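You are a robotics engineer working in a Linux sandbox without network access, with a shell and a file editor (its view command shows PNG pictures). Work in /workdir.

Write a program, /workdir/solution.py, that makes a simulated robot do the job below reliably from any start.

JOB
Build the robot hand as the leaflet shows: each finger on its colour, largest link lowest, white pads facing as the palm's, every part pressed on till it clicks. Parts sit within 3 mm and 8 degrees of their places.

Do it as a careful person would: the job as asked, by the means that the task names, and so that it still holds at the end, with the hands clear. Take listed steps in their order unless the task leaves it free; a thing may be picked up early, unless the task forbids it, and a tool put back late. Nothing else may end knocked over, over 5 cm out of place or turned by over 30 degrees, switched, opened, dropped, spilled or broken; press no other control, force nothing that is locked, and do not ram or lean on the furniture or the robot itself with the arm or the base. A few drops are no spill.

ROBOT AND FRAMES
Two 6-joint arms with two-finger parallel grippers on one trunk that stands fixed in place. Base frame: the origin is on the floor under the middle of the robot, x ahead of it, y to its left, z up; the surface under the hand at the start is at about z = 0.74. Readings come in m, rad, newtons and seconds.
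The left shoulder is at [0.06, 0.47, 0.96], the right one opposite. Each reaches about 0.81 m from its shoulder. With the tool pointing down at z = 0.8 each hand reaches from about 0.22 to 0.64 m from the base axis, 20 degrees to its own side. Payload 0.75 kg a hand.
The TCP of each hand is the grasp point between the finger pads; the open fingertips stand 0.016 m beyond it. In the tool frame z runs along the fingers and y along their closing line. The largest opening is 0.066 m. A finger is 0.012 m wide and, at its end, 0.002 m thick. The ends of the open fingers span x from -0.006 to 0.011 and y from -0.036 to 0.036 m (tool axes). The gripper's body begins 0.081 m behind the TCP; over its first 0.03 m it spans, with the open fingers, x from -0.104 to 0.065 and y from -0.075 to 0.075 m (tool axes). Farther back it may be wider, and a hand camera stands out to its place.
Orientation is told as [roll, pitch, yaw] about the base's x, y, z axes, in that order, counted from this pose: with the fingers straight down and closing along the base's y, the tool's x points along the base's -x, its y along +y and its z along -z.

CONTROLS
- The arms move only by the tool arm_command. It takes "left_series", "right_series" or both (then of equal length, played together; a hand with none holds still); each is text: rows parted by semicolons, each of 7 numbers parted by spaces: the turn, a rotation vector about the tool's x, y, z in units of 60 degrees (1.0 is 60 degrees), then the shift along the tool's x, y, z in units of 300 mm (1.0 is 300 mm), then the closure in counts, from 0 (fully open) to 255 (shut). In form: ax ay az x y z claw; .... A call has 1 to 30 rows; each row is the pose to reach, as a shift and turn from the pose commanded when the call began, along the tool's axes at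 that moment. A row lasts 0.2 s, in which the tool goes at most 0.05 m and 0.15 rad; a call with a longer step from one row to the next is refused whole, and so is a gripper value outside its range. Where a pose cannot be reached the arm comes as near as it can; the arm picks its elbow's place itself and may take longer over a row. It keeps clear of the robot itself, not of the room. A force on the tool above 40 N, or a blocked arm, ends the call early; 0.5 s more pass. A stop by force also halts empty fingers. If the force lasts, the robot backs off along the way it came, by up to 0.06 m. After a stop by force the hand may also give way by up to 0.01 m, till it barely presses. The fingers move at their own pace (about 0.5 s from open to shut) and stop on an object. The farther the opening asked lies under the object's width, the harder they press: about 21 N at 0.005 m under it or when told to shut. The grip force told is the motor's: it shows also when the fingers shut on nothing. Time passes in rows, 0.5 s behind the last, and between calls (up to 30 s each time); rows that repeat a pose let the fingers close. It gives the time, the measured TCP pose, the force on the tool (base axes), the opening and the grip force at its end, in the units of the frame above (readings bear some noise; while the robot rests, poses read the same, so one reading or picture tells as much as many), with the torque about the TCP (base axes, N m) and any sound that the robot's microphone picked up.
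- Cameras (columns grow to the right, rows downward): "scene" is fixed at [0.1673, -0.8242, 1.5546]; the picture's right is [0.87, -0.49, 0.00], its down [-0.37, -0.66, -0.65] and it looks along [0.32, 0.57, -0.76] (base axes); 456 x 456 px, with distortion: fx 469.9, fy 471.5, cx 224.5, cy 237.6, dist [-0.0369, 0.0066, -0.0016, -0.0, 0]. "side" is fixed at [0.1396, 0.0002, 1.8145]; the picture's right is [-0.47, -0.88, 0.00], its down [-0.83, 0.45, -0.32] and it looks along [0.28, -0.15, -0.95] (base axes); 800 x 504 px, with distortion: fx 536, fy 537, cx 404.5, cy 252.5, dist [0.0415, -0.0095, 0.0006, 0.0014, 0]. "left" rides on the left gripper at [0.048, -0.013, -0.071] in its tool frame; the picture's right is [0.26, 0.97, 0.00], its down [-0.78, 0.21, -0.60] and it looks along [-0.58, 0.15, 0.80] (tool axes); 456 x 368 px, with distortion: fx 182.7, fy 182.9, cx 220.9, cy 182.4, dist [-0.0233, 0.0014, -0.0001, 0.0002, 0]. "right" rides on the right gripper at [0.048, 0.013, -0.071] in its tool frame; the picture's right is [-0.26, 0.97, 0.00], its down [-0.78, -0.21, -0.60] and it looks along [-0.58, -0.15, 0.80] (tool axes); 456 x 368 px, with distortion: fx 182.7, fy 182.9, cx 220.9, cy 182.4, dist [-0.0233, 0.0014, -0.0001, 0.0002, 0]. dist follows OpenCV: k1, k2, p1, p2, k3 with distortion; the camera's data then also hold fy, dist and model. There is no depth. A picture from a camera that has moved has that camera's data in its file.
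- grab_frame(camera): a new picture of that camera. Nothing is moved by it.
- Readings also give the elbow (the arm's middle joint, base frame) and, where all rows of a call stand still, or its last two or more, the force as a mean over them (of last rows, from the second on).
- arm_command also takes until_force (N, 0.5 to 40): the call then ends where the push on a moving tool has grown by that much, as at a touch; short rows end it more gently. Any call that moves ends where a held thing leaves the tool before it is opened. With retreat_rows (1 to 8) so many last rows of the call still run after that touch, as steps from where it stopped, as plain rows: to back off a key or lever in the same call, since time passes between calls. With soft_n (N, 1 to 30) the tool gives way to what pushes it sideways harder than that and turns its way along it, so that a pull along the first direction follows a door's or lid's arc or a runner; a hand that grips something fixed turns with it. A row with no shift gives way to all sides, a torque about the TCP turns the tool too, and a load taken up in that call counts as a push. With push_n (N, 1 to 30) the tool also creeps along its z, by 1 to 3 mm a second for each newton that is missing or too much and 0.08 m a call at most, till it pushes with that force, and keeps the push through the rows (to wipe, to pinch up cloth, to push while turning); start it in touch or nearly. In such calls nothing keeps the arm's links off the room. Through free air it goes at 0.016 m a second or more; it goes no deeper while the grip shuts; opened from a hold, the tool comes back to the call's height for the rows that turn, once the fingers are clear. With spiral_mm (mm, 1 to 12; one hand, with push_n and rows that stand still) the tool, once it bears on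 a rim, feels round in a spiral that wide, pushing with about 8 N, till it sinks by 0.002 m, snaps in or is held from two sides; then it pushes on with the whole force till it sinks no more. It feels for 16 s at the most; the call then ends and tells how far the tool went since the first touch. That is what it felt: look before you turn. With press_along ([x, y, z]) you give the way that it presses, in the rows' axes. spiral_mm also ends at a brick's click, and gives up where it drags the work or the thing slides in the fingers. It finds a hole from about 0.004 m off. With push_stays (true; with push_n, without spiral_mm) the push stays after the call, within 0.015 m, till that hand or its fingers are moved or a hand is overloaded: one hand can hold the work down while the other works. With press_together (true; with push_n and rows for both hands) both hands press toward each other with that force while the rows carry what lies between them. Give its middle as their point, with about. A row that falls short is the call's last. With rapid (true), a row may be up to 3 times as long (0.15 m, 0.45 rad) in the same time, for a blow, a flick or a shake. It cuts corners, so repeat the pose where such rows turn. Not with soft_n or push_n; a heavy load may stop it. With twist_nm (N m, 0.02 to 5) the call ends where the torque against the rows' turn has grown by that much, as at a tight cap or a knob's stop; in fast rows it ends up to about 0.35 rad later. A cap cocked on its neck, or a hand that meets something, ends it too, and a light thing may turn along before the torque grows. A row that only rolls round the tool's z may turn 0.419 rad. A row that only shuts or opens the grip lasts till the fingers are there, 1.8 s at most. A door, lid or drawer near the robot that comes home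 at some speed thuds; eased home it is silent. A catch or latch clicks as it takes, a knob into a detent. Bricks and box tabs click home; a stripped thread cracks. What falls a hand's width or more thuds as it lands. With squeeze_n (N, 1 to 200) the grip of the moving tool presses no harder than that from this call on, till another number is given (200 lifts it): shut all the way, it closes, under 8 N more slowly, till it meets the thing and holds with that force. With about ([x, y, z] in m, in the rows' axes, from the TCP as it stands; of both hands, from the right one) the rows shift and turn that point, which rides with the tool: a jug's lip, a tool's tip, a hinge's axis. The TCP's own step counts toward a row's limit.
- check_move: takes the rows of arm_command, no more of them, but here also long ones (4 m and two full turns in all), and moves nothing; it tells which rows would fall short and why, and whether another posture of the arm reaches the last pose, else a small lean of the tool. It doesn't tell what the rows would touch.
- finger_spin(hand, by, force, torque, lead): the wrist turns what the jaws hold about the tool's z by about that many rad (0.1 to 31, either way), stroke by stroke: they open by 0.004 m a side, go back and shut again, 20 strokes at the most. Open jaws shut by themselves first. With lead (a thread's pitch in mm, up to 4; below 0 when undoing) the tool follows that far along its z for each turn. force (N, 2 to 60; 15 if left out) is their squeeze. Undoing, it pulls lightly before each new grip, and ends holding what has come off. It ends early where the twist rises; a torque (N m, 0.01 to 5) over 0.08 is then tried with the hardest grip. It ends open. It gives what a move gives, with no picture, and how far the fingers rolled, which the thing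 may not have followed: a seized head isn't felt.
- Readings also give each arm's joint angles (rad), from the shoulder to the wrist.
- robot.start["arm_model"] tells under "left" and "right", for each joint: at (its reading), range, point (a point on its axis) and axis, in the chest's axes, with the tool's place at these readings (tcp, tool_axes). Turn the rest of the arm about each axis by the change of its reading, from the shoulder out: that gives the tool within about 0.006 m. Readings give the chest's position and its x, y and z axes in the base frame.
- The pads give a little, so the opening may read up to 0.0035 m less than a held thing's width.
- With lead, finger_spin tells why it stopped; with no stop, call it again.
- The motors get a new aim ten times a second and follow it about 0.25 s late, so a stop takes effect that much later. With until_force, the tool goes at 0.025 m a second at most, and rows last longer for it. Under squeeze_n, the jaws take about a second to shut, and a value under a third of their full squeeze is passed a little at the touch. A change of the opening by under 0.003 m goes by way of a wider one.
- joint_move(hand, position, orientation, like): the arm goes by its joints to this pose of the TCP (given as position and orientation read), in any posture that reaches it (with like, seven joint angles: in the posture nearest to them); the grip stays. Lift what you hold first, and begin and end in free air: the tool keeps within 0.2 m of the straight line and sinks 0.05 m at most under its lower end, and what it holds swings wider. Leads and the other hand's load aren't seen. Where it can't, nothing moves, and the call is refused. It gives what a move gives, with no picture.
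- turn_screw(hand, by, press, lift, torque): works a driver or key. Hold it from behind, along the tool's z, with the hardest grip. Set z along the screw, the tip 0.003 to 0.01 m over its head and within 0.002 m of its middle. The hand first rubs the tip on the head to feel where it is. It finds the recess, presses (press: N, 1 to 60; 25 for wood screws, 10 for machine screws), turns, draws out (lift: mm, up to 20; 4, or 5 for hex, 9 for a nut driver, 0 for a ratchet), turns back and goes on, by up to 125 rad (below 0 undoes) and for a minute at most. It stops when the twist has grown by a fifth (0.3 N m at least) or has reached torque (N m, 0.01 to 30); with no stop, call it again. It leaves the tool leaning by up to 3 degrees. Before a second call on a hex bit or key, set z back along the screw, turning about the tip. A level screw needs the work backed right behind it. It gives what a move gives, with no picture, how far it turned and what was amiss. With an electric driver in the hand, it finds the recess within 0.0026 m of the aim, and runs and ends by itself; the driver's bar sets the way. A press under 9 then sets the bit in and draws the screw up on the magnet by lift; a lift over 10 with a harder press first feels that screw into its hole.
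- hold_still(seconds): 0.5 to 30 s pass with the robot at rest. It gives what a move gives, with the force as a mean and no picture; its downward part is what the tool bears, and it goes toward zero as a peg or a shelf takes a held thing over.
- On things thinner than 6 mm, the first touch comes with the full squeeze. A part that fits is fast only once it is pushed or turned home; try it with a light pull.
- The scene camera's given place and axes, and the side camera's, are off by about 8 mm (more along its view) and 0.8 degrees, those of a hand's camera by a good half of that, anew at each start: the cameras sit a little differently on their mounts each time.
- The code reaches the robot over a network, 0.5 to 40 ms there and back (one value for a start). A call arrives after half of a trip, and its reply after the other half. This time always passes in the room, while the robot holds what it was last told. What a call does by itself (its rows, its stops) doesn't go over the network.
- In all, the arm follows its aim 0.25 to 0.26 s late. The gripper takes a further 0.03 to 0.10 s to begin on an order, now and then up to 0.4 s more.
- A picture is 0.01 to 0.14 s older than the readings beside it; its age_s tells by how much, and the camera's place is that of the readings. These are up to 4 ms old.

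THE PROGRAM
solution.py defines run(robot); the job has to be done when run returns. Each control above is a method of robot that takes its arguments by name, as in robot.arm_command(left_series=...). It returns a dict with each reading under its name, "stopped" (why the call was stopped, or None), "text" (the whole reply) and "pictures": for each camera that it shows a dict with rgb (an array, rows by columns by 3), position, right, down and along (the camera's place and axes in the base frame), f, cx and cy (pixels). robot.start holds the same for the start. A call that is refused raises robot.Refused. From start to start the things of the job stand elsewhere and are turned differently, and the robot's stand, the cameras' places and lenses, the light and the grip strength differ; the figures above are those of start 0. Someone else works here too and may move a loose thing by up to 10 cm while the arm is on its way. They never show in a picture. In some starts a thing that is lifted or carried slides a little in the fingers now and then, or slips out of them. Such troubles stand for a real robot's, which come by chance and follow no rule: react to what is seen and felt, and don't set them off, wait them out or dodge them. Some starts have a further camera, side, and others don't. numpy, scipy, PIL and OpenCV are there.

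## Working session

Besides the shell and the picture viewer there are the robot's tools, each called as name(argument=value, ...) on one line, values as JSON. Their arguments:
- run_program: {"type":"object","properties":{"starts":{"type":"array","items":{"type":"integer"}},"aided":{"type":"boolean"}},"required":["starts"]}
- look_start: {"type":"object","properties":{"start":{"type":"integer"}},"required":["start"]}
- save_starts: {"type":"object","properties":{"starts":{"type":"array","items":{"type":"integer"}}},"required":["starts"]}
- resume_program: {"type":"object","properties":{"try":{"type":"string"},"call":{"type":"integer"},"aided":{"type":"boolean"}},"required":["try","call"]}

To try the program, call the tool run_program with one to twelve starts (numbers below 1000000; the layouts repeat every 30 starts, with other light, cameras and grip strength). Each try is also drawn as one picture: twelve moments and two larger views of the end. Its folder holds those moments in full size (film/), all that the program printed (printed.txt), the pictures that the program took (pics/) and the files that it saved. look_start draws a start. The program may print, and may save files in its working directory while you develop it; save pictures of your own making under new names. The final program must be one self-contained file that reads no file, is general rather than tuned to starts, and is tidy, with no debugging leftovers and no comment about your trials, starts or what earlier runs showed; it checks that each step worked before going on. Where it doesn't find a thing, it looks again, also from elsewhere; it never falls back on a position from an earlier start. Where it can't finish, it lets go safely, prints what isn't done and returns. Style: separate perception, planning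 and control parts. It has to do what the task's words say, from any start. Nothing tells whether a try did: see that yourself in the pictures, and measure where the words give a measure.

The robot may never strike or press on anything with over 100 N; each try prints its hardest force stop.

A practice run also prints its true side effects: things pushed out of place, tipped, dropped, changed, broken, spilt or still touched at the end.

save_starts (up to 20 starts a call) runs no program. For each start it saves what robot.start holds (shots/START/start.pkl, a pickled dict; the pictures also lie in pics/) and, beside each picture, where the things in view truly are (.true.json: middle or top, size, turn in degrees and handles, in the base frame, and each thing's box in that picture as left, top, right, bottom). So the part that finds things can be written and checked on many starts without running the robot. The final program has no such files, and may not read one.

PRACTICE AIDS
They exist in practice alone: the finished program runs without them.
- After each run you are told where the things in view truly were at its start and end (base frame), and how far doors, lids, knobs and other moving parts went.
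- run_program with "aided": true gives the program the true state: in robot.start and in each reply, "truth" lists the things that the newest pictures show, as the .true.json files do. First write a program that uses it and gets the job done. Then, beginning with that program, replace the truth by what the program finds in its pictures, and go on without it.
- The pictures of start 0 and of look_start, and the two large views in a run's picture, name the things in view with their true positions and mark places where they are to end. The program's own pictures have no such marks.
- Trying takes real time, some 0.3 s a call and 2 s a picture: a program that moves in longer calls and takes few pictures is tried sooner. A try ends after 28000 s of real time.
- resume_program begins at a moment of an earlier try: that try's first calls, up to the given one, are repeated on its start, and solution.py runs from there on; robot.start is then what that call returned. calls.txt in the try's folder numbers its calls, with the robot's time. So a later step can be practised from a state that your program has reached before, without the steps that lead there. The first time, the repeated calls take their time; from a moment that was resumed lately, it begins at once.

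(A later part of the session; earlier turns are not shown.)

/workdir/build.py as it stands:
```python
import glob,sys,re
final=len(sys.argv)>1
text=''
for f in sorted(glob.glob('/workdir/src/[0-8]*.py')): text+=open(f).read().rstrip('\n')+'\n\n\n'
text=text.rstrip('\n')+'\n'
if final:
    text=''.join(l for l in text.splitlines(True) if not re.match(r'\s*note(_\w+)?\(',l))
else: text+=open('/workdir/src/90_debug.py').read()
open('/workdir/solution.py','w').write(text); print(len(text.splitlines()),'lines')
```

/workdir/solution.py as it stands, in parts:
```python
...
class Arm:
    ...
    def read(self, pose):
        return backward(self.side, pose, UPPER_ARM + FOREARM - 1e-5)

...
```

```bash
cd /workdir && python build.py && wc -l src/*.py solution.py && python -c "import ast;ast.parse(open('solution.py').read())" && cat src/00*.py src/10_geometry.py src/20_models.py
```

```text
2062 lines
   148 src/10_geometry.py
   187 src/20_models.py
   505 src/30_perception.py
   100 src/35_bench.py
   428 src/40_planning.py
   182 src/50_control.py
   450 src/60_job.py
    54 src/90_debug.py
  2062 solution.py
  4116 total
"""Builds the robot hand of the leaflet: knuckles, long links, short links and fingertips, pressed onto the palm.

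The file has these parts: geometry, models, perception, planning, control and the job itself.
Poses are 4 x 4 matrices in the base frame, in metres and radians; only the model drawings are in millimetres.
"""
import collections
import dataclasses
import functools
import itertools
from dataclasses import dataclass, field

import cv2
import numpy as np
from scipy.optimize import least_squares
from scipy.spatial import ConvexHull, KDTree
from scipy.spatial.transform import Rotation

# ======================================================================================================================
# Geometry
# ======================================================================================================================

X, Y, Z = np.eye(3)
DEGREE = np.pi / 180


def frame(position=(0, 0, 0), rotation=None):
    pose = np.eye(4)
    pose[:3, 3] = position
    if rotation is not None:
        pose[:3, :3] = rotation
    return pose


def turned(vector):
    return cv2.Rodrigues(np.asarray(vector, float))[0]


def turn_of(rotation):
    return Rotation.from_matrix(rotation).as_rotvec()


def inverse(pose):
    return frame(-pose[:3, :3].T @ pose[:3, 3], pose[:3, :3].T)


def apply(pose, points):
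    return np.asarray(points) @ pose[:3, :3].T + pose[:3, 3]


def raised(pose, height):
    return frame(Z * height) @ pose


def turned_about(point, vector):
    return frame(point, turned(vector)) @ frame(-point)


def length(vector):
    return np.linalg.norm(vector, axis=-1)


def unit(vector):
    return vector / length(vector)[..., None]


def heading(vector):
    return np.arctan2(vector[1], vector[0])


def box(xs, ys, zs):
    return np.array(list(itertools.product(xs, ys, zs))) / 1000


def lathe(profile, sides):
    """Corners of a solid of revolution about z, from (radius, height) pairs."""
    angles = (np.arange(sides) + 0.5) * 2 * np.pi / sides
    grow = 2 / (1 + np.cos(np.pi / sides))
    return np.array([(grow * r * np.cos(a), grow * r * np.sin(a), z) for r, z in profile for a in angles]) / 1000


class Shape:
    """A union of convex solids, each given as (corners, stuff)."""

    def __init__(self, solids):
        planes, first, edges, faces = [], [], [], []
        for corners, _ in solids:
            hull = ConvexHull(corners)
            normals = hull.equations[:, :3]
            kept, face = np.unique((normals @ normals.T > 1 - 1e-7).argmax(1), return_inverse=True)
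            first.append(len(planes))
            planes.extend(hull.equations[kept])
            for i, triangle in enumerate(hull.simplices):
                for j, other in enumerate(hull.neighbors[i]):
                    if face[i] < face[other]:
                        edges.append(corners[np.delete(triangle, j)])
                        faces.append((first[-1] + face[i], first[-1] + face[other]))
        self.planes, self.first, self.edges, self.faces = map(np.array, (planes, first, edges, faces))
        self.stuff = np.array([stuff for _, stuff in solids])
        self.corners = np.vstack([corners for corners, _ in solids])
        self.centre = (self.corners.min(0) + self.corners.max(0)) / 2
        self.radius = length(self.corners - self.centre).max()

    def cast(self, pose, eye, rays):
        """Distance to, and stuff of, the first surface on each unit ray from the eye."""
        distance, stuff = np.full(len(rays), np.inf), np.zeros(len(rays), int)
        centre = apply(pose, self.centre) - eye
        near = np.nonzero((rays @ centre) ** 2 >= centre @ centre - self.radius ** 2)[0]
        if len(near):
            height = self.planes[:, :3] @ apply(inverse(pose), eye) + self.planes[:, 3]
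            slope = (self.planes[:, :3] @ pose[:3, :3].T) @ rays[near].T + 1e-12
            crossing = -height[:, None] / slope
            enter = np.maximum.reduceat(np.where(slope < 0, crossing, -np.inf), self.first)
            leave = np.minimum.reduceat(np.where(slope > 0, crossing, np.inf), self.first)
            enter[(enter >= leave) | (enter <= 0)] = np.inf
            distance[near] = enter.min(0)
            stuff[near] = np.where(np.isfinite(distance[near]), self.stuff[enter.argmin(0)], 0)
        return distance, stuff

    def clearance(self, points):
        """How far, at least, each point (in the shape's own frame) lies outside the shape."""
        return np.maximum.reduceat(self.planes[:, :3] @ points.T + self.planes[:, 3:], self.first).min(0)

    def normals(self, points):
        """The outward normals at points on the surface."""
        return self.planes[np.abs(self.planes[:, :3] @ points.T + self.planes[:, 3:]).argmin(0), :3]

    def cloud(self):
        """Points that stand for the surface in clearance checks: along the edges and over the faces."""
        step = np.clip(self.radius / 20, 0.004, 0.025)
        along = [np.linspace(a, b, int(length(b - a) / step) + 2) for a, b in self.edges]
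        grid = np.stack(np.meshgrid(*[np.arange(a + step / 2, b, step)
                                      for a, b in zip(self.corners.min(0), self.corners.max(0))]), -1).reshape(-1, 3)
        points = np.vstack(along + [grid[np.abs(self.clearance(grid) + step / 2) <= step / 2]])
        points = points[self.clearance(points) > -step]
        return points[np.unique(np.round(points / step * 1.5), axis=0, return_index=True)[1]]


def cast(bodies, eye, rays):
    """Like Shape.cast, for a list of bodies: (shape, pose) pairs."""
    distance, stuff = np.full(len(rays), np.inf), np.zeros(len(rays), int)
    for shape, pose in bodies:
        its_distance, its_stuff = shape.cast(pose, eye, rays)
        nearer = its_distance < distance
        distance[nearer], stuff[nearer] = its_distance[nearer], its_stuff[nearer]
    return distance, stuff


# ======================================================================================================================
# Models: what the parts, the palm, the leaflet and the gripper look like
# ======================================================================================================================

NOTHING, RED, GREEN, BLUE, YELLOW, DARK, WHITE, METAL, UNKNOWN = range(9)
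COLOURS = {RED: "red", GREEN: "green", BLUE: "blue", YELLOW: "yellow"}
TABLE = 0.74
PEG = 0.011


@dataclass(frozen=True)
class Kind:
    """A kind of part. Its frame lies in the middle of its foot: z up, the pad on -y, the motor on +y."""
    name: str
    width: float
    depth: float
    height: float
    pad: tuple = None       # width, lower edge, upper edge
    disc: tuple = None      # radius, height
    motor: tuple = None     # width, lower edge, upper edge
    peg: tuple = None       # width and depth, or the diameter
    grips: tuple = (0.58, 0.76)     # at what shares of its height it is held, the better first


KNUCKLE = Kind("knuckle", 35, 30, 46, (24, 6, 40), (9.3, 33), (28.5, 11, 43), (14, 9))
LONG_LINK = Kind("long link", 28, 25, 36, (17.5, 5, 31), (7.7, 25), (21.5, 11, 33), (13, 9))
SHORT_LINK = Kind("short link", 24, 22, 25, (14, 5, 20), (6.5, 13.5), None, (9.5,))
FINGERTIP = Kind("fingertip", 24, 24, 30, grips=(0.4, 0.52))
LINKS = (KNUCKLE, LONG_LINK, SHORT_LINK)
LAYERS = LINKS + (FINGERTIP,)

# The palm's frame lies on the table under the green socket, with x along the row and the pad on -y.
SOCKETS = {RED: (-52, 95), GREEN: (0, 95), BLUE: (52, 95), YELLOW: (107.7, 52.5)}

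# The ways in which a part can rest on the table: upright first, then on its sides.
RESTS = (np.eye(3), turned(Y * np.pi / 2), turned(-Y * np.pi / 2), turned(X * np.pi / 2), turned(-X * np.pi / 2))

# The table top's corners in the palm's frame.
TABLE_FROM, TABLE_TO = np.array([-0.58, -0.22]), np.array([0.62, 0.5])

LEAFLET_WIDTH, LEAFLET_LENGTH, LEAFLET_LEAN = 0.423, 0.305, 28 * DEGREE


def about(width):
    return -width / 2, width / 2


@functools.cache
def part_shape(kind, colour):
    if kind is FINGERTIP:
        radius = kind.width / 2
        dome = [(radius * np.cos(a), kind.height - radius + radius * np.sin(a))
                for a in np.radians([0, 22, 45, 66, 84])]
        return Shape([(lathe([(radius, 0)] + dome, 16), WHITE)])
    back, top = kind.depth / 2, kind.height
    ends = top - 1, top + PEG * 1000
    peg = box(*map(about, kind.peg), ends) if len(kind.peg) == 2 else lathe([(kind.peg[0] / 2, z) for z in ends], 8)
    solids = [(box(about(kind.width), about(kind.depth), (0, top)), colour),
              (box(about(kind.pad[0]), (-back - 2, -back + 1), kind.pad[1:]), WHITE), (peg, METAL)]
    for radius, width, sides, stuff in ((kind.disc[0], 0.4, 12, DARK), (kind.disc[0] * 0.47, 0.6, 6, METAL)):
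        disc = lathe([(radius, x) for x in about(kind.width + width)], sides)[:, [2, 0, 1]]
        solids.append((disc + Z * kind.disc[1] / 1000, stuff))
    if kind.motor:
        solids.append((box(about(kind.motor[0]), (back - 1, back + 7), kind.motor[1:]), DARK))
    return Shape(solids)


@functools.cache
def palm_shape():
    solids = [(box(about(144.2), about(39.7), (28.5, 95)), DARK),
              (box((71, 126.4), about(36.1), (32.2, 52.5)), DARK),
              (box(about(100.3), (-22.3, -19), (35.4, 73.4)), WHITE),
              (box(about(146), about(98), (0, 4)), METAL),
              (lathe([(28, 3), (28, 30)], 8), METAL)]
    for colour, (x, z) in SOCKETS.items():
        front = -18.05 if colour == YELLOW else -19.85
        solids += [(box((x - 14.2, x + 14.2), about(28.4), (z - 1, z + 0.2)), colour),
                   (box((x - 13.2, x + 13.2), (front - 0.2, front + 1), (z - 15.5, z - 5.7)), colour),
                   (box((x - 7, x + 7), about(9), (z - 1, z + PEG * 1000)), METAL)]
    return Shape(solids)


@functools.cache
def leaflet_shape():
    """The leaning board with the room under it. Its frame lies in the middle of its foot, with x to its back."""
    back, top = LEAFLET_LENGTH * np.sin(LEAFLET_LEAN), LEAFLET_LENGTH * np.cos(LEAFLET_LEAN)
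    corners = [(x, y, z) for y in about(LEAFLET_WIDTH) for x, z in ((0, 0), (back, top), (back + 0.03, 0))]
    return Shape([(np.array(corners), UNKNOWN)])


PINCH = np.array([0.003, 0, 0.0145])    # where the jaws touch what they hold, in the tool frame


def jaw_solids(gap, stuff):
    """Each jaw is a wedge on a block, drawn as cuts: z, range of x, inner and outer distance from the gap."""
    wedge = ((16.5, (-1.8, 8), (0, 1.7)), (-30, (-18.5, 17.2), (4.5, 22.1)))
    block = ((-29, (-19, 18), (4, 23)), (-42, (-27, 28), (5, 29)), (-75, (-30, 30), (7, 29)))
    return [(np.array([(x, side * (gap * 500 + y), z) for z, xs, ys in cuts for x in xs for y in ys]) / 1000, made_of)
            for side in (-1, 1) for cuts, made_of in ((wedge, stuff), (block, UNKNOWN))]


@functools.cache
def jaws_shape(gap_mm, stuff=UNKNOWN):
    return Shape(jaw_solids(gap_mm / 1000, stuff))


@functools.cache
def gripper_shape(gap_mm):
    """The jaws with their rail, the motor, the two cameras and the wrist."""
    rail = np.vstack([box(about(42), about(153), [-79]), box(about(58), about(153), [-102])])
    camera = np.vstack([box([x], about(56), [z]) for x, z in ((20, -92), (20, -80), (55, -68), (65, -82), (50, -94))])
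    body = [rail, camera, box((-43, 22), about(44), (-136, -87)), box((-105, -40), about(46), (-142, -100)),
            lathe([(44, -240), (44, -130)], 8)]
    return Shape(jaw_solids(gap_mm / 1000, UNKNOWN) + [(corners, UNKNOWN) for corners in body])


@functools.cache
def trunk_shape():
    """The robot's platform and the arms' pedestals, in the base frame."""
    pedestal = lathe([(108, 740), (108, 1000)], 12)
    return Shape([(box((0, 135), about(1200), (740, 880)), UNKNOWN)]
                 + [(pedestal + (0.06, y, 0), UNKNOWN) for y in (-0.47, 0.47)])


@functools.cache
def unseen_shape():
    """The room in which things may stand, as long as the bench has not been seen; in the base frame."""
    near, far = box((140, 480), about(1600), (860, 870)), box((480, 900), about(1600), (860, 1010))
    return Shape([(near, UNKNOWN), (far, UNKNOWN)])


def nominal_eye(side):
    """The hand camera's pose in the tool frame, as drawn."""
    s = 1 if side == "right" else -1
    axes = [[-s * 0.256, -0.7758, -0.5768], [0.9667, -s * 0.2055, -s * 0.1527], [0, -0.5966, 0.8025]]
    return frame((0.048, s * 0.0127, -0.0707), Rotation.from_matrix(axes).as_matrix())


def resting(kind, rotation, place):
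    """The pose of a part that rests on the table, turned like this, with its centre over this place."""
    shape = part_shape(kind, RED)
    origin = np.asarray(place)[:2] - (rotation @ shape.centre)[:2]
    return frame((*origin, TABLE - (shape.corners @ rotation[2]).min()), rotation)


def seat_of(palm, colour, kind):
    """Where a part belongs."""
    x, z = SOCKETS[colour]
    below = sum(lower.height for lower in LAYERS[:LAYERS.index(kind)])
    return palm @ frame((x / 1000, 0, (z + below) / 1000))


@dataclass(eq=False)
class Part:
    """A part as it was last seen."""
    kind: Kind
    colour: int
    pose: np.ndarray
    weight: float = 0.0     # how good the best look at it was
    votes: np.ndarray = field(default_factory=lambda: np.zeros(4))      # evidence for its four quarter turns
    doubtful: bool = False  # it may rest otherwise than it seems
    studied: bool = False   # it has been looked at from two sides since it came to rest here

    @property
    def shape(self):
        return part_shape(self.kind, self.colour)

    @property
    def body(self):
        return self.shape, self.pose

    @property
    def centre(self):
        return apply(self.pose, self.shape.centre)

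    @property
    def cloud(self):
        return apply(self.pose, self.shape.cloud)

    @property
    def upright(self):
        return self.pose[2, 2] > 0.9

    def __str__(self):
        return self.kind.name if self.kind is FINGERTIP else f"{COLOURS[self.colour]} {self.kind.name}"

cat: 'src/00*.py': No such file or directory
```

```bash
cd /workdir && cat src/60_job.py
```

```text
# ======================================================================================================================
# The job
# ======================================================================================================================

PARKED = {side: backward(side, frame((0.33, y, 1.06), DOWN)) for side, y in zip(SIDES, (0.5, -0.5))}
STEPS_PER_LAYER, PROBES = 36, 7
RIM = PEG - 0.0005      # how high over its seat a part bears on the top of the peg
SURE_VOTES = 16


class Impasse(Exception):
    """The job cannot be finished."""


class Job:
    def __init__(self, robot):
        self.arms = {side: Arm(robot, side) for side in SIDES}
        self.bench = None
        self.sightings = []
        self.setbacks = collections.Counter()
        self.last_place = None

    # ---- Getting about -----------------------------------------------------------------------------------------------

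    def obstacles(self):
        return Obstacles(self.bench.bodies() if self.bench else [(unseen_shape(), np.eye(4))])

    def travel(self, arm, posture):
        load, arm.bias = (arm.part.shape, arm.held) if arm.part else None, arm.bias / 3
        arm.follow(route(arm.side, arm.joints, posture, max(arm.gap, arm.opening), self.obstacles(), load))

    def is_parked(self, arm):
        return np.abs(arm.joints - PARKED[arm.side]).max() < 0.2

    def park(self, arm):
        if not self.is_parked(arm):
            self.travel(arm, PARKED[arm.side])

    def go(self, arm, posture):
        """Takes the arm to a posture, with the other arm out of its way."""
        for other in self.arms.values():
            if other is not arm:
                self.park(other)
        self.travel(arm, posture)

    # ---- Looking -----------------------------------------------------------------------------------------------------

    def look_at(self, target, distances, slope=25 * DEGREE, bearing=None):
        """Brings a camera to see the target, at about this slope from the upright. Gives the arm, or None."""
        options = []
        for arm in self.arms.values():
            postures, eyes = viewpoints(arm.side, target, distances)
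            sights = unit(eyes - target)
            costs = (strain(postures) + 0.3 * np.abs(postures - arm.joints).max(1) + 0.3 * self.is_parked(arm)
                     + 2 * np.abs(np.arccos(sights[:, 2]) - slope) + 3 * length(eyes - target))
            if bearing is not None:
                costs -= 4 * np.abs(sights @ bearing)
            options += zip(costs, itertools.repeat(arm), postures, eyes)
        obstacles = self.obstacles()
        screens = [body for body in self.bench.bodies() if length(body[1][:3, 3] - target) > 0.04] if self.bench else []
        for _, arm, posture, eye in sorted(options, key=lambda option: option[0])[:250]:
            hidden = cast(screens, eye, unit(target - eye)[None])[0][0] < length(target - eye) - 0.02
            if not hidden and obstacles.room(arm.side, posture, OPEN_GAP) > 0.025:
                arm.opening = OPEN_GAP
                self.go(arm, posture)
                return arm
        return None

    def observe(self, arm):
        view = arm.view()
        return view, self.bench.observe(view, arm.bodies)

    def shoot_palm(self, arm, shots):
        """Takes a picture for the survey. Gives the palm's pose if it shows the palm."""
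        picture = arm.picture()
        if arm.mount_share < 0.97:
            mount, share = find_eye(picture, arm.side, arm.gap)
            if share > arm.mount_share:
                arm.eye, arm.mount, arm.mount_share = mount, mount, share
        view = View(picture, arm.tool @ arm.eye)
        palm = find_palm(view, arm.jaws)
        shots.append((arm, arm.reading, view, palm is not None))
        if palm is not None:
            self.sightings.append(Sighting(arm.side, arm.reading, inverse(view.camera) @ palm, palm_shape().centre))
        return palm

    def circle_palm(self):
        """Finds the palm, and looks at it from many sides with both hands. Gives the shots."""
        shots = []
        for y, x in itertools.product((-0.05, 0.15, -0.25, 0.35, -0.45), (0.42, 0.32)):
            arm = self.look_at(np.array([x, y, TABLE + 0.06]), (0.3, 0.38))
            palm = self.shoot_palm(arm, shots) if arm else None
            if palm is not None:
                break
        else:
            raise Impasse("the palm is not to be seen")
        obstacles = self.obstacles()
        for arm in sorted(self.arms.values(), key=self.is_parked):
            postures, _ = viewpoints(arm.side, apply(palm, palm_shape().centre), (0.24, 0.32))
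            postures = postures[[obstacles.room(arm.side, posture, OPEN_GAP) > 0.025 for posture in postures]]
            for posture in spread_out(postures, 8):
                self.go(arm, posture)
                self.shoot_palm(arm, shots)
        return shots

    def survey(self):
        """Finds the cameras' mounts, the palm, the joints' zero errors, the leaflet and the parts."""
        def posed(arm, reading, view):
            tool = forward(arm.side, reading + arm.errors)
            view.camera = tool @ arm.eye
            return view, [(jaws_shape(round(OPEN_GAP * 1000)), tool)]

        for arm in self.arms.values():
            arm.synchronise()
        shots = self.circle_palm()
        palm, middle = self.calibrate(), palm_shape().centre
        for arm, reading, view, _ in [shot for shot in shots if not shot[3]]:
            view, hand = posed(arm, reading, view)
            motion, share = find_assembly(view, [(palm_shape(), palm)], hand, apply(palm, middle), 0.012)
            if share > 0.6 and view.inside(view.project(apply(palm, middle))):
                self.sightings.append(Sighting(arm.side, reading, inverse(view.camera) @ motion @ palm, middle))
        palm = self.calibrate()
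        views = [posed(*shot[:3]) for shot in shots]
        leaflet = find_leaflet([(view, view.open_mask(hand + [(palm_shape(), palm)])) for view, hand in views], palm)
        self.bench = Bench(palm, leaflet)
        for view, hand in views:
            self.bench.observe(view, hand)
        self.last_place = palm[:3, 3]
        self.search(lambda: self.bench.complete(3))
        note_bench(self, "survey")

    def calibrate(self):
        errors, eyes, palm = calibrate(self.sightings, {side: arm.mount for side, arm in self.arms.items()})
        for side, arm in self.arms.items():
            arm.errors, arm.eye = errors[side], eyes[side]
        if self.bench:
            self.bench.move_palm(palm)
        note_calibration(self, palm)
        return palm

    def search(self, found):
        """Looks at the places on the table that have not been sighted, the nearest first, till found() holds."""
        bench = self.bench
        while not found() and not bench.sighted.all():
            cell = np.where(bench.sighted, np.inf, length(bench.cells - self.last_place)).argmin()
            bench.sighted[cell], place = True, bench.cells[cell]
            covered = min(shape.clearance(apply(inverse(pose), [place]))[0] for shape, pose in bench.fixtures) < 0.01
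            arm = None if covered else self.look_at(place, (0.26, 0.34))
            if arm:
                self.observe(arm)

    def study(self, part):
        """Looks at a part slantwise from two sides, to tell for sure what it is and how it rests."""
        looks, bearing = [], part.pose[:3, 1 if part.upright else 2]
        for _ in range(2):
            arm = self.look_at(part.centre, (0.15, 0.19, 0.25), 45 * DEGREE, bearing)
            if arm is None:
                break
            view, mask = self.observe(arm)
            if part not in self.bench.loose:
                return
            looks.append((view, mask, [arm.jaws] + self.bench.bodies(but=part)))
            bearing = unit(np.cross(Z, view.eye - part.centre))
        if looks:
            identify(looks, part)
        part.doubtful, part.studied = False, True
        note("studied", str(part), 1000 * part.centre, part.upright, part.votes)

    def look_in_hand(self, arm, view, others):
        """Finds how the part sits in the jaws now."""
        pose, share = find_in_hand(view, *arm.bodies, others, not arm.grasp.square)
        note_in_hand(arm, pose, share)
        if share > 0.4:
            arm.held = inverse(arm.tool) @ pose
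        arm.grasp = grasp_in_hand(arm.grasp, arm.part.kind, arm.held)

    def look_at_seat(self, arm, seat):
        """Finds how the part sits in the jaws, and where its seat is: by all that is built, then by its support."""
        bench, view = self.bench, arm.view()
        offset, share = find_assembly(view, bench.assembly, arm.bodies, seat[:3, 3])
        note("assembly", share, 1000 * (offset @ seat - seat)[:3, 3], np.degrees(turn_of(offset[:3, :3])))
        if share > 0.7:
            point = apply(inverse(bench.palm), seat[:3, 3])
            self.sightings.append(Sighting(arm.side, arm.reading, inverse(view.camera) @ offset @ bench.palm, point))
        bodies = [(shape, offset @ pose) for shape, pose in bench.assembly]
        self.look_in_hand(arm, view, bodies)
        below = [i for i, part in enumerate(bench.seated, 1) if length((part.pose - seat)[:2, 3]) < 0.02]
        if below:
            lean, share = best_fit(view, [bodies.pop(below[-1])], arm.bodies + bodies, shifts(0.004), 0.7,
                                   shift=(0.003, 0.003, 0.001), turn=(0.025, 0.025, 0.015), reach=6, pivot=seat[:3, 3])
            note("support", share, 1000 * (lean @ offset @ seat - offset @ seat)[:3, 3], np.degrees(turn_of(lean[:3, :3])))
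            offset = lean @ offset if share > 0.5 else offset
        return frame(apply(offset, seat[:3, 3]), turned(Z * turn_of(offset[:3, :3])[2]) @ seat[:3, :3])

    # ---- Handling a part ---------------------------------------------------------------------------------------------

    def plan(self, part, colour, later=None, keep=None, held=None):
        def surcharge(grasp):
            return self.setbacks[grasp] + 0.2 * self.is_parked(self.arms[grasp.side]) - 0.6 * (grasp is keep)

        return plan(self.bench, part, seat_of(self.bench.palm, colour, part.kind), surcharge, held, later)

    def approach(self, part, colour, step, later):
        """Hovers over the part and plans anew from what the camera shows, till the plan holds. Gives it, or None."""
        name = str(part)
        for _ in range(4):
            arm = self.arms[step.grasp.side]
            posture = backward(arm.side, hovering(step.source @ step.grasp.tool))
            arm.opening = OPEN_GAP if self.obstacles().room(arm.side, posture, OPEN_GAP) > 0.008 else step.grasp.gap
            self.go(arm, posture)
            part.weight *= 0.3
            view, mask = self.observe(arm)
            if part not in self.bench.loose or str(part) != name:
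                return None
            share = examine(view, mask, part, [arm.jaws] + self.bench.bodies(but=part))
            unsure = part.upright and part.kind is not FINGERTIP and part.votes[1:].max() > -SURE_VOTES
            if part.doubtful or not part.studied and (unsure or share < 0.5):
                note("doubt", name, part.doubtful, unsure, share)
                self.study(part)
                return None
            if share < 0.3:
                self.setbacks[step.grasp] += 1
            step = self.plan(part, colour, later, keep=step.grasp)
            if step is None:
                return None
            off = inverse(arm.tool) @ hovering(step.source @ step.grasp.tool)
            near = step.grasp.side == arm.side and length(off[:3, 3]) < 0.025 and length(turn_of(off[:3, :3])) < 0.3
            if share >= 0.3 and near:
                return step
        return None

    def pick(self, arm, part, step):
        grip = step.source @ step.grasp.tool
        note_step(self, part, step)
        top = apply(part.pose, part.shape.corners)[:, 2].max() - apply(grip, PINCH)[2]
        arm.opening = step.grasp.gap
        arm.come_down(raised(grip, max(top - 0.006, 0.015)), 0.0025)
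        arm.move(grip, GENTLE, free=False)
        note_state(arm, "grip", grip, PINCH)
        if arm.miss(grip)[2] > 0.006:
            raise Mishap("the jaws came down on something")
        arm.set_jaws(0)
        if not step.grasp.width - 0.0035 < arm.gap < step.grasp.span + 0.002:
            raise Mishap("the jaws did not meet the part's width")
        self.bench.loose.remove(part)
        arm.part, arm.grasp, arm.held = part, step.grasp, inverse(arm.tool) @ step.source
        arm.held[1, 3] = inverse(step.grasp.tool)[1, 3]
        arm.move(raised(grip, HOVER))

    def let_go(self, arm, height):
        arm.relax()
        arm.part = None
        arm.set_jaws(arm.grasp.gap)
        arm.move(raised(arm.tool, height))

    def put_down(self, arm, spot):
        part, goal = arm.part, spot @ inverse(arm.held)
        arm.move(raised(goal, 0.01))
        arm.move(raised(goal, -0.002), GENTLE, free=False)
        note_state(arm, "down", goal, arm.held[:3, 3])
        part.pose = resting(part.kind, spot[:3, :3], apply(arm.tool @ arm.held, part.shape.centre))
        part.doubtful, part.studied, self.last_place = not part.upright, False, part.centre
        self.bench.loose.append(part)
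        self.let_go(arm, HOVER)

    def seat(self, arm, seat, seen):
        """Feels for the peg round the place where the seat was seen, till the part clicks on. Whether it did."""
        part, tried, rim = arm.part, [], None
        for _ in range(PROBES):
            goal, foot = seen @ inverse(arm.held), arm.held[:3, 3]
            if rim is not None:
                ray = unit(arm.tool[:3, :3] @ (arm.eye[:3, 3] - foot))
                rise = np.clip(apply(rim, foot)[2] - seen[2, 3] - RIM, -0.004, 0.004)
                aim = next_aim(seen[:3, 3] + rise * ray / max(ray[2], 0.7), [apply(tool, foot) for tool in tried])
                goal = frame(aim - seen[:3, 3]) @ goal
                note("retry", 1000 * rise, 1000 * (aim - seen[:3, 3]))
            if arm.press_on(goal):
                part.pose = seat
                self.bench.seated.append(part)
                self.let_go(arm, PEEP)
                return True
            rim = arm.tool
            tried.append(goal)
            arm.move(raised(goal, 0.022))
            seen = self.look_at_seat(arm, seat)
            if not arm.grasp.square:
                break
        arm.move(raised(arm.tool, PEEP))
        return False

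    def deliver(self, arm, colour, step, later=None):
        """Brings the held part to the step's target; to another, if it has slid, won't click or the spot is taken."""
        part = arm.part
        for _ in range(6):
            if step is None:
                break
            goal = step.target @ inverse(arm.held)
            self.go(arm, backward(arm.side, raised(goal, PEEP) if step.final else hovering(goal)))
            if step.final:
                seen = self.look_at_seat(arm, step.target)
                if not has_slid(step.grasp, arm.grasp):
                    if self.seat(arm, step.target, seen):
                        return
                    self.setbacks[step.grasp] += 1
                    arm.grasp.square = False
            else:
                view = arm.view()
                self.look_in_hand(arm, view, self.bench.bodies())
                self.bench.observe(view, arm.bodies)
                if not has_slid(step.grasp, arm.grasp) and self.obstacles().clearance(part.shape, step.target) > 0.015:
                    return self.put_down(arm, step.target)
            step = self.plan(part, colour, later, held=arm.grasp)
            note("replanned", step and (step.final, step.cost))
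        raise Mishap("there is no place for the held part")

    def carry(self, part, colour, step, later=None):
        """Takes the part one step further."""
        self.last_place = part.centre
        step = self.approach(part, colour, step, later)
        if step:
            arm = self.arms[step.grasp.side]
            try:
                self.pick(arm, part, step)
            except Mishap:
                self.setbacks[step.grasp] += 1
                part.doubtful = True
                if arm.part is None:
                    arm.opening = step.grasp.gap
                raise
            self.deliver(arm, colour, step, later)

    def recover(self):
        """After a mishap: frees the arms, and stands down the part that one may still hold."""
        self.bench.tumbled = True
        for arm in self.arms.values():
            if arm.part and arm.gap < arm.grasp.width - 0.008:
                self.last_place, arm.part = arm.tool[:3, 3], None
            if not self.is_parked(arm):
                arm.set_jaws(arm.opening)
                arm.move(raised(arm.tool, 0.04), free=False)
                arm.synchronise()
        for arm in self.arms.values():
            if arm.part:
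                arm.grasp = dataclasses.replace(arm.grasp, square=False)
                colour = self.bench.fingers_for(arm.part)[0]
                self.deliver(arm, colour, self.plan(arm.part, colour, held=arm.grasp))

    def attempt(self, task, *arguments):
        """Does a task; after a mishap, brings the arms back into a state from which work can go on."""
        for action in [functools.partial(task, *arguments)] + [self.recover] * 4:
            try:
                return action()
            except Mishap as mishap:
                note("MISHAP", mishap)
                last = mishap
        raise Impasse(last)

    # ---- The order of work -------------------------------------------------------------------------------------------

    def make_room(self):
        """Moves away one part that the growing fingers would put out of reach. Whether there was none."""
        bench = self.bench
        for part in sorted(bench.wanted(), key=lambda part: -part.weight):
            if length(part.centre - bench.palm[:3, 3]) > 0.3:
                continue
            later, now = obstacles_at_turn_of(bench, part), Obstacles(bench.bodies(but=part))
            cost = taking_cost(part, later, square_grasps(part.kind))
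            if cost > 2.5 and cost >= taking_cost(part, now, square_grasps(part.kind)) + 1:
                note("room", str(part), 1000 * part.centre, float(cost), float(part.weight))
                colour = bench.fingers_for(part)[0]
                step = self.plan(part, colour, later)
                if step:
                    self.carry(part, colour, step, later)
                    return False
                if not part.studied:
                    self.study(part)
                    return False
        return True

    def clear_round(self, part):
        """Moves away the nearest loose part that can be taken, if one is near. Whether one was."""
        bench = self.bench
        for other in sorted(bench.wanted(), key=lambda other: length(other.centre - part.centre)):
            if other is not part and length(other.centre - part.centre) < 0.14:
                colour, later = bench.fingers_for(other)[0], Obstacles(bench.bodies(but=other))
                step = self.plan(other, colour, later)
                if step:
                    self.carry(other, colour, step, later)
                    return True
        return False

    def advance(self, kind):
        """Does the next thing for this layer."""
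        bench = self.bench
        for colour in bench.open_seats(kind):
            steps = [(self.plan(part, colour), part) for part in bench.candidates(kind, colour)]
            steps = [(step, part) for step, part in steps if step]
            if steps:
                step, part = min(steps, key=lambda pair: pair[0].cost)
                return self.study(part) if part.doubtful else self.carry(part, colour, step)
            if not bench.candidates(kind, colour):
                return self.look_for(kind, colour)
        stuck = [part for part in bench.wanted() if part.kind is kind]
        for part in stuck:
            if not part.studied:
                return self.study(part)
        if not any(self.clear_round(part) for part in stuck):
            raise Impasse(f"the {stuck[0]} cannot be reached")

    def look_for(self, kind, colour):
        """Searches the table for a part that is missing; then has a closer look at all that might be it."""
        bench = self.bench
        bench.sighted[:], bench.tumbled = False, True
        self.search(lambda: bench.candidates(kind, colour))
        for part in list(bench.loose):
            alike_in_colour = part.colour == (WHITE if kind is FINGERTIP else colour)
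            if alike_in_colour and part in bench.loose and not bench.candidates(kind, colour):
                self.study(part)
        if not bench.candidates(kind, colour):
            self.setbacks[kind, colour] += 1
            if self.setbacks[kind, colour] > 1:
                raise Impasse(f"a {Part(kind, colour, None)} cannot be found")

    def build(self):
        self.survey()
        for kind in LAYERS:
            for _ in range(STEPS_PER_LAYER // 3):
                if self.attempt(self.make_room):
                    break
            for _ in range(STEPS_PER_LAYER):
                if self.bench.open_seats(kind):
                    self.attempt(self.advance, kind)
            if self.bench.open_seats(kind):
                raise Impasse(f"not every {kind.name} would go on")
            self.calibrate()
            note_bench(self, kind.name)

    def finish(self):
        for arm in self.arms.values():
            self.park(arm)


def run(robot):
    job = Job(robot)
    try:
        job.build()
        print("The hand is built.")
    except Impasse as impasse:
        print(f"Not done: {impasse}.")
    job.finish()
```

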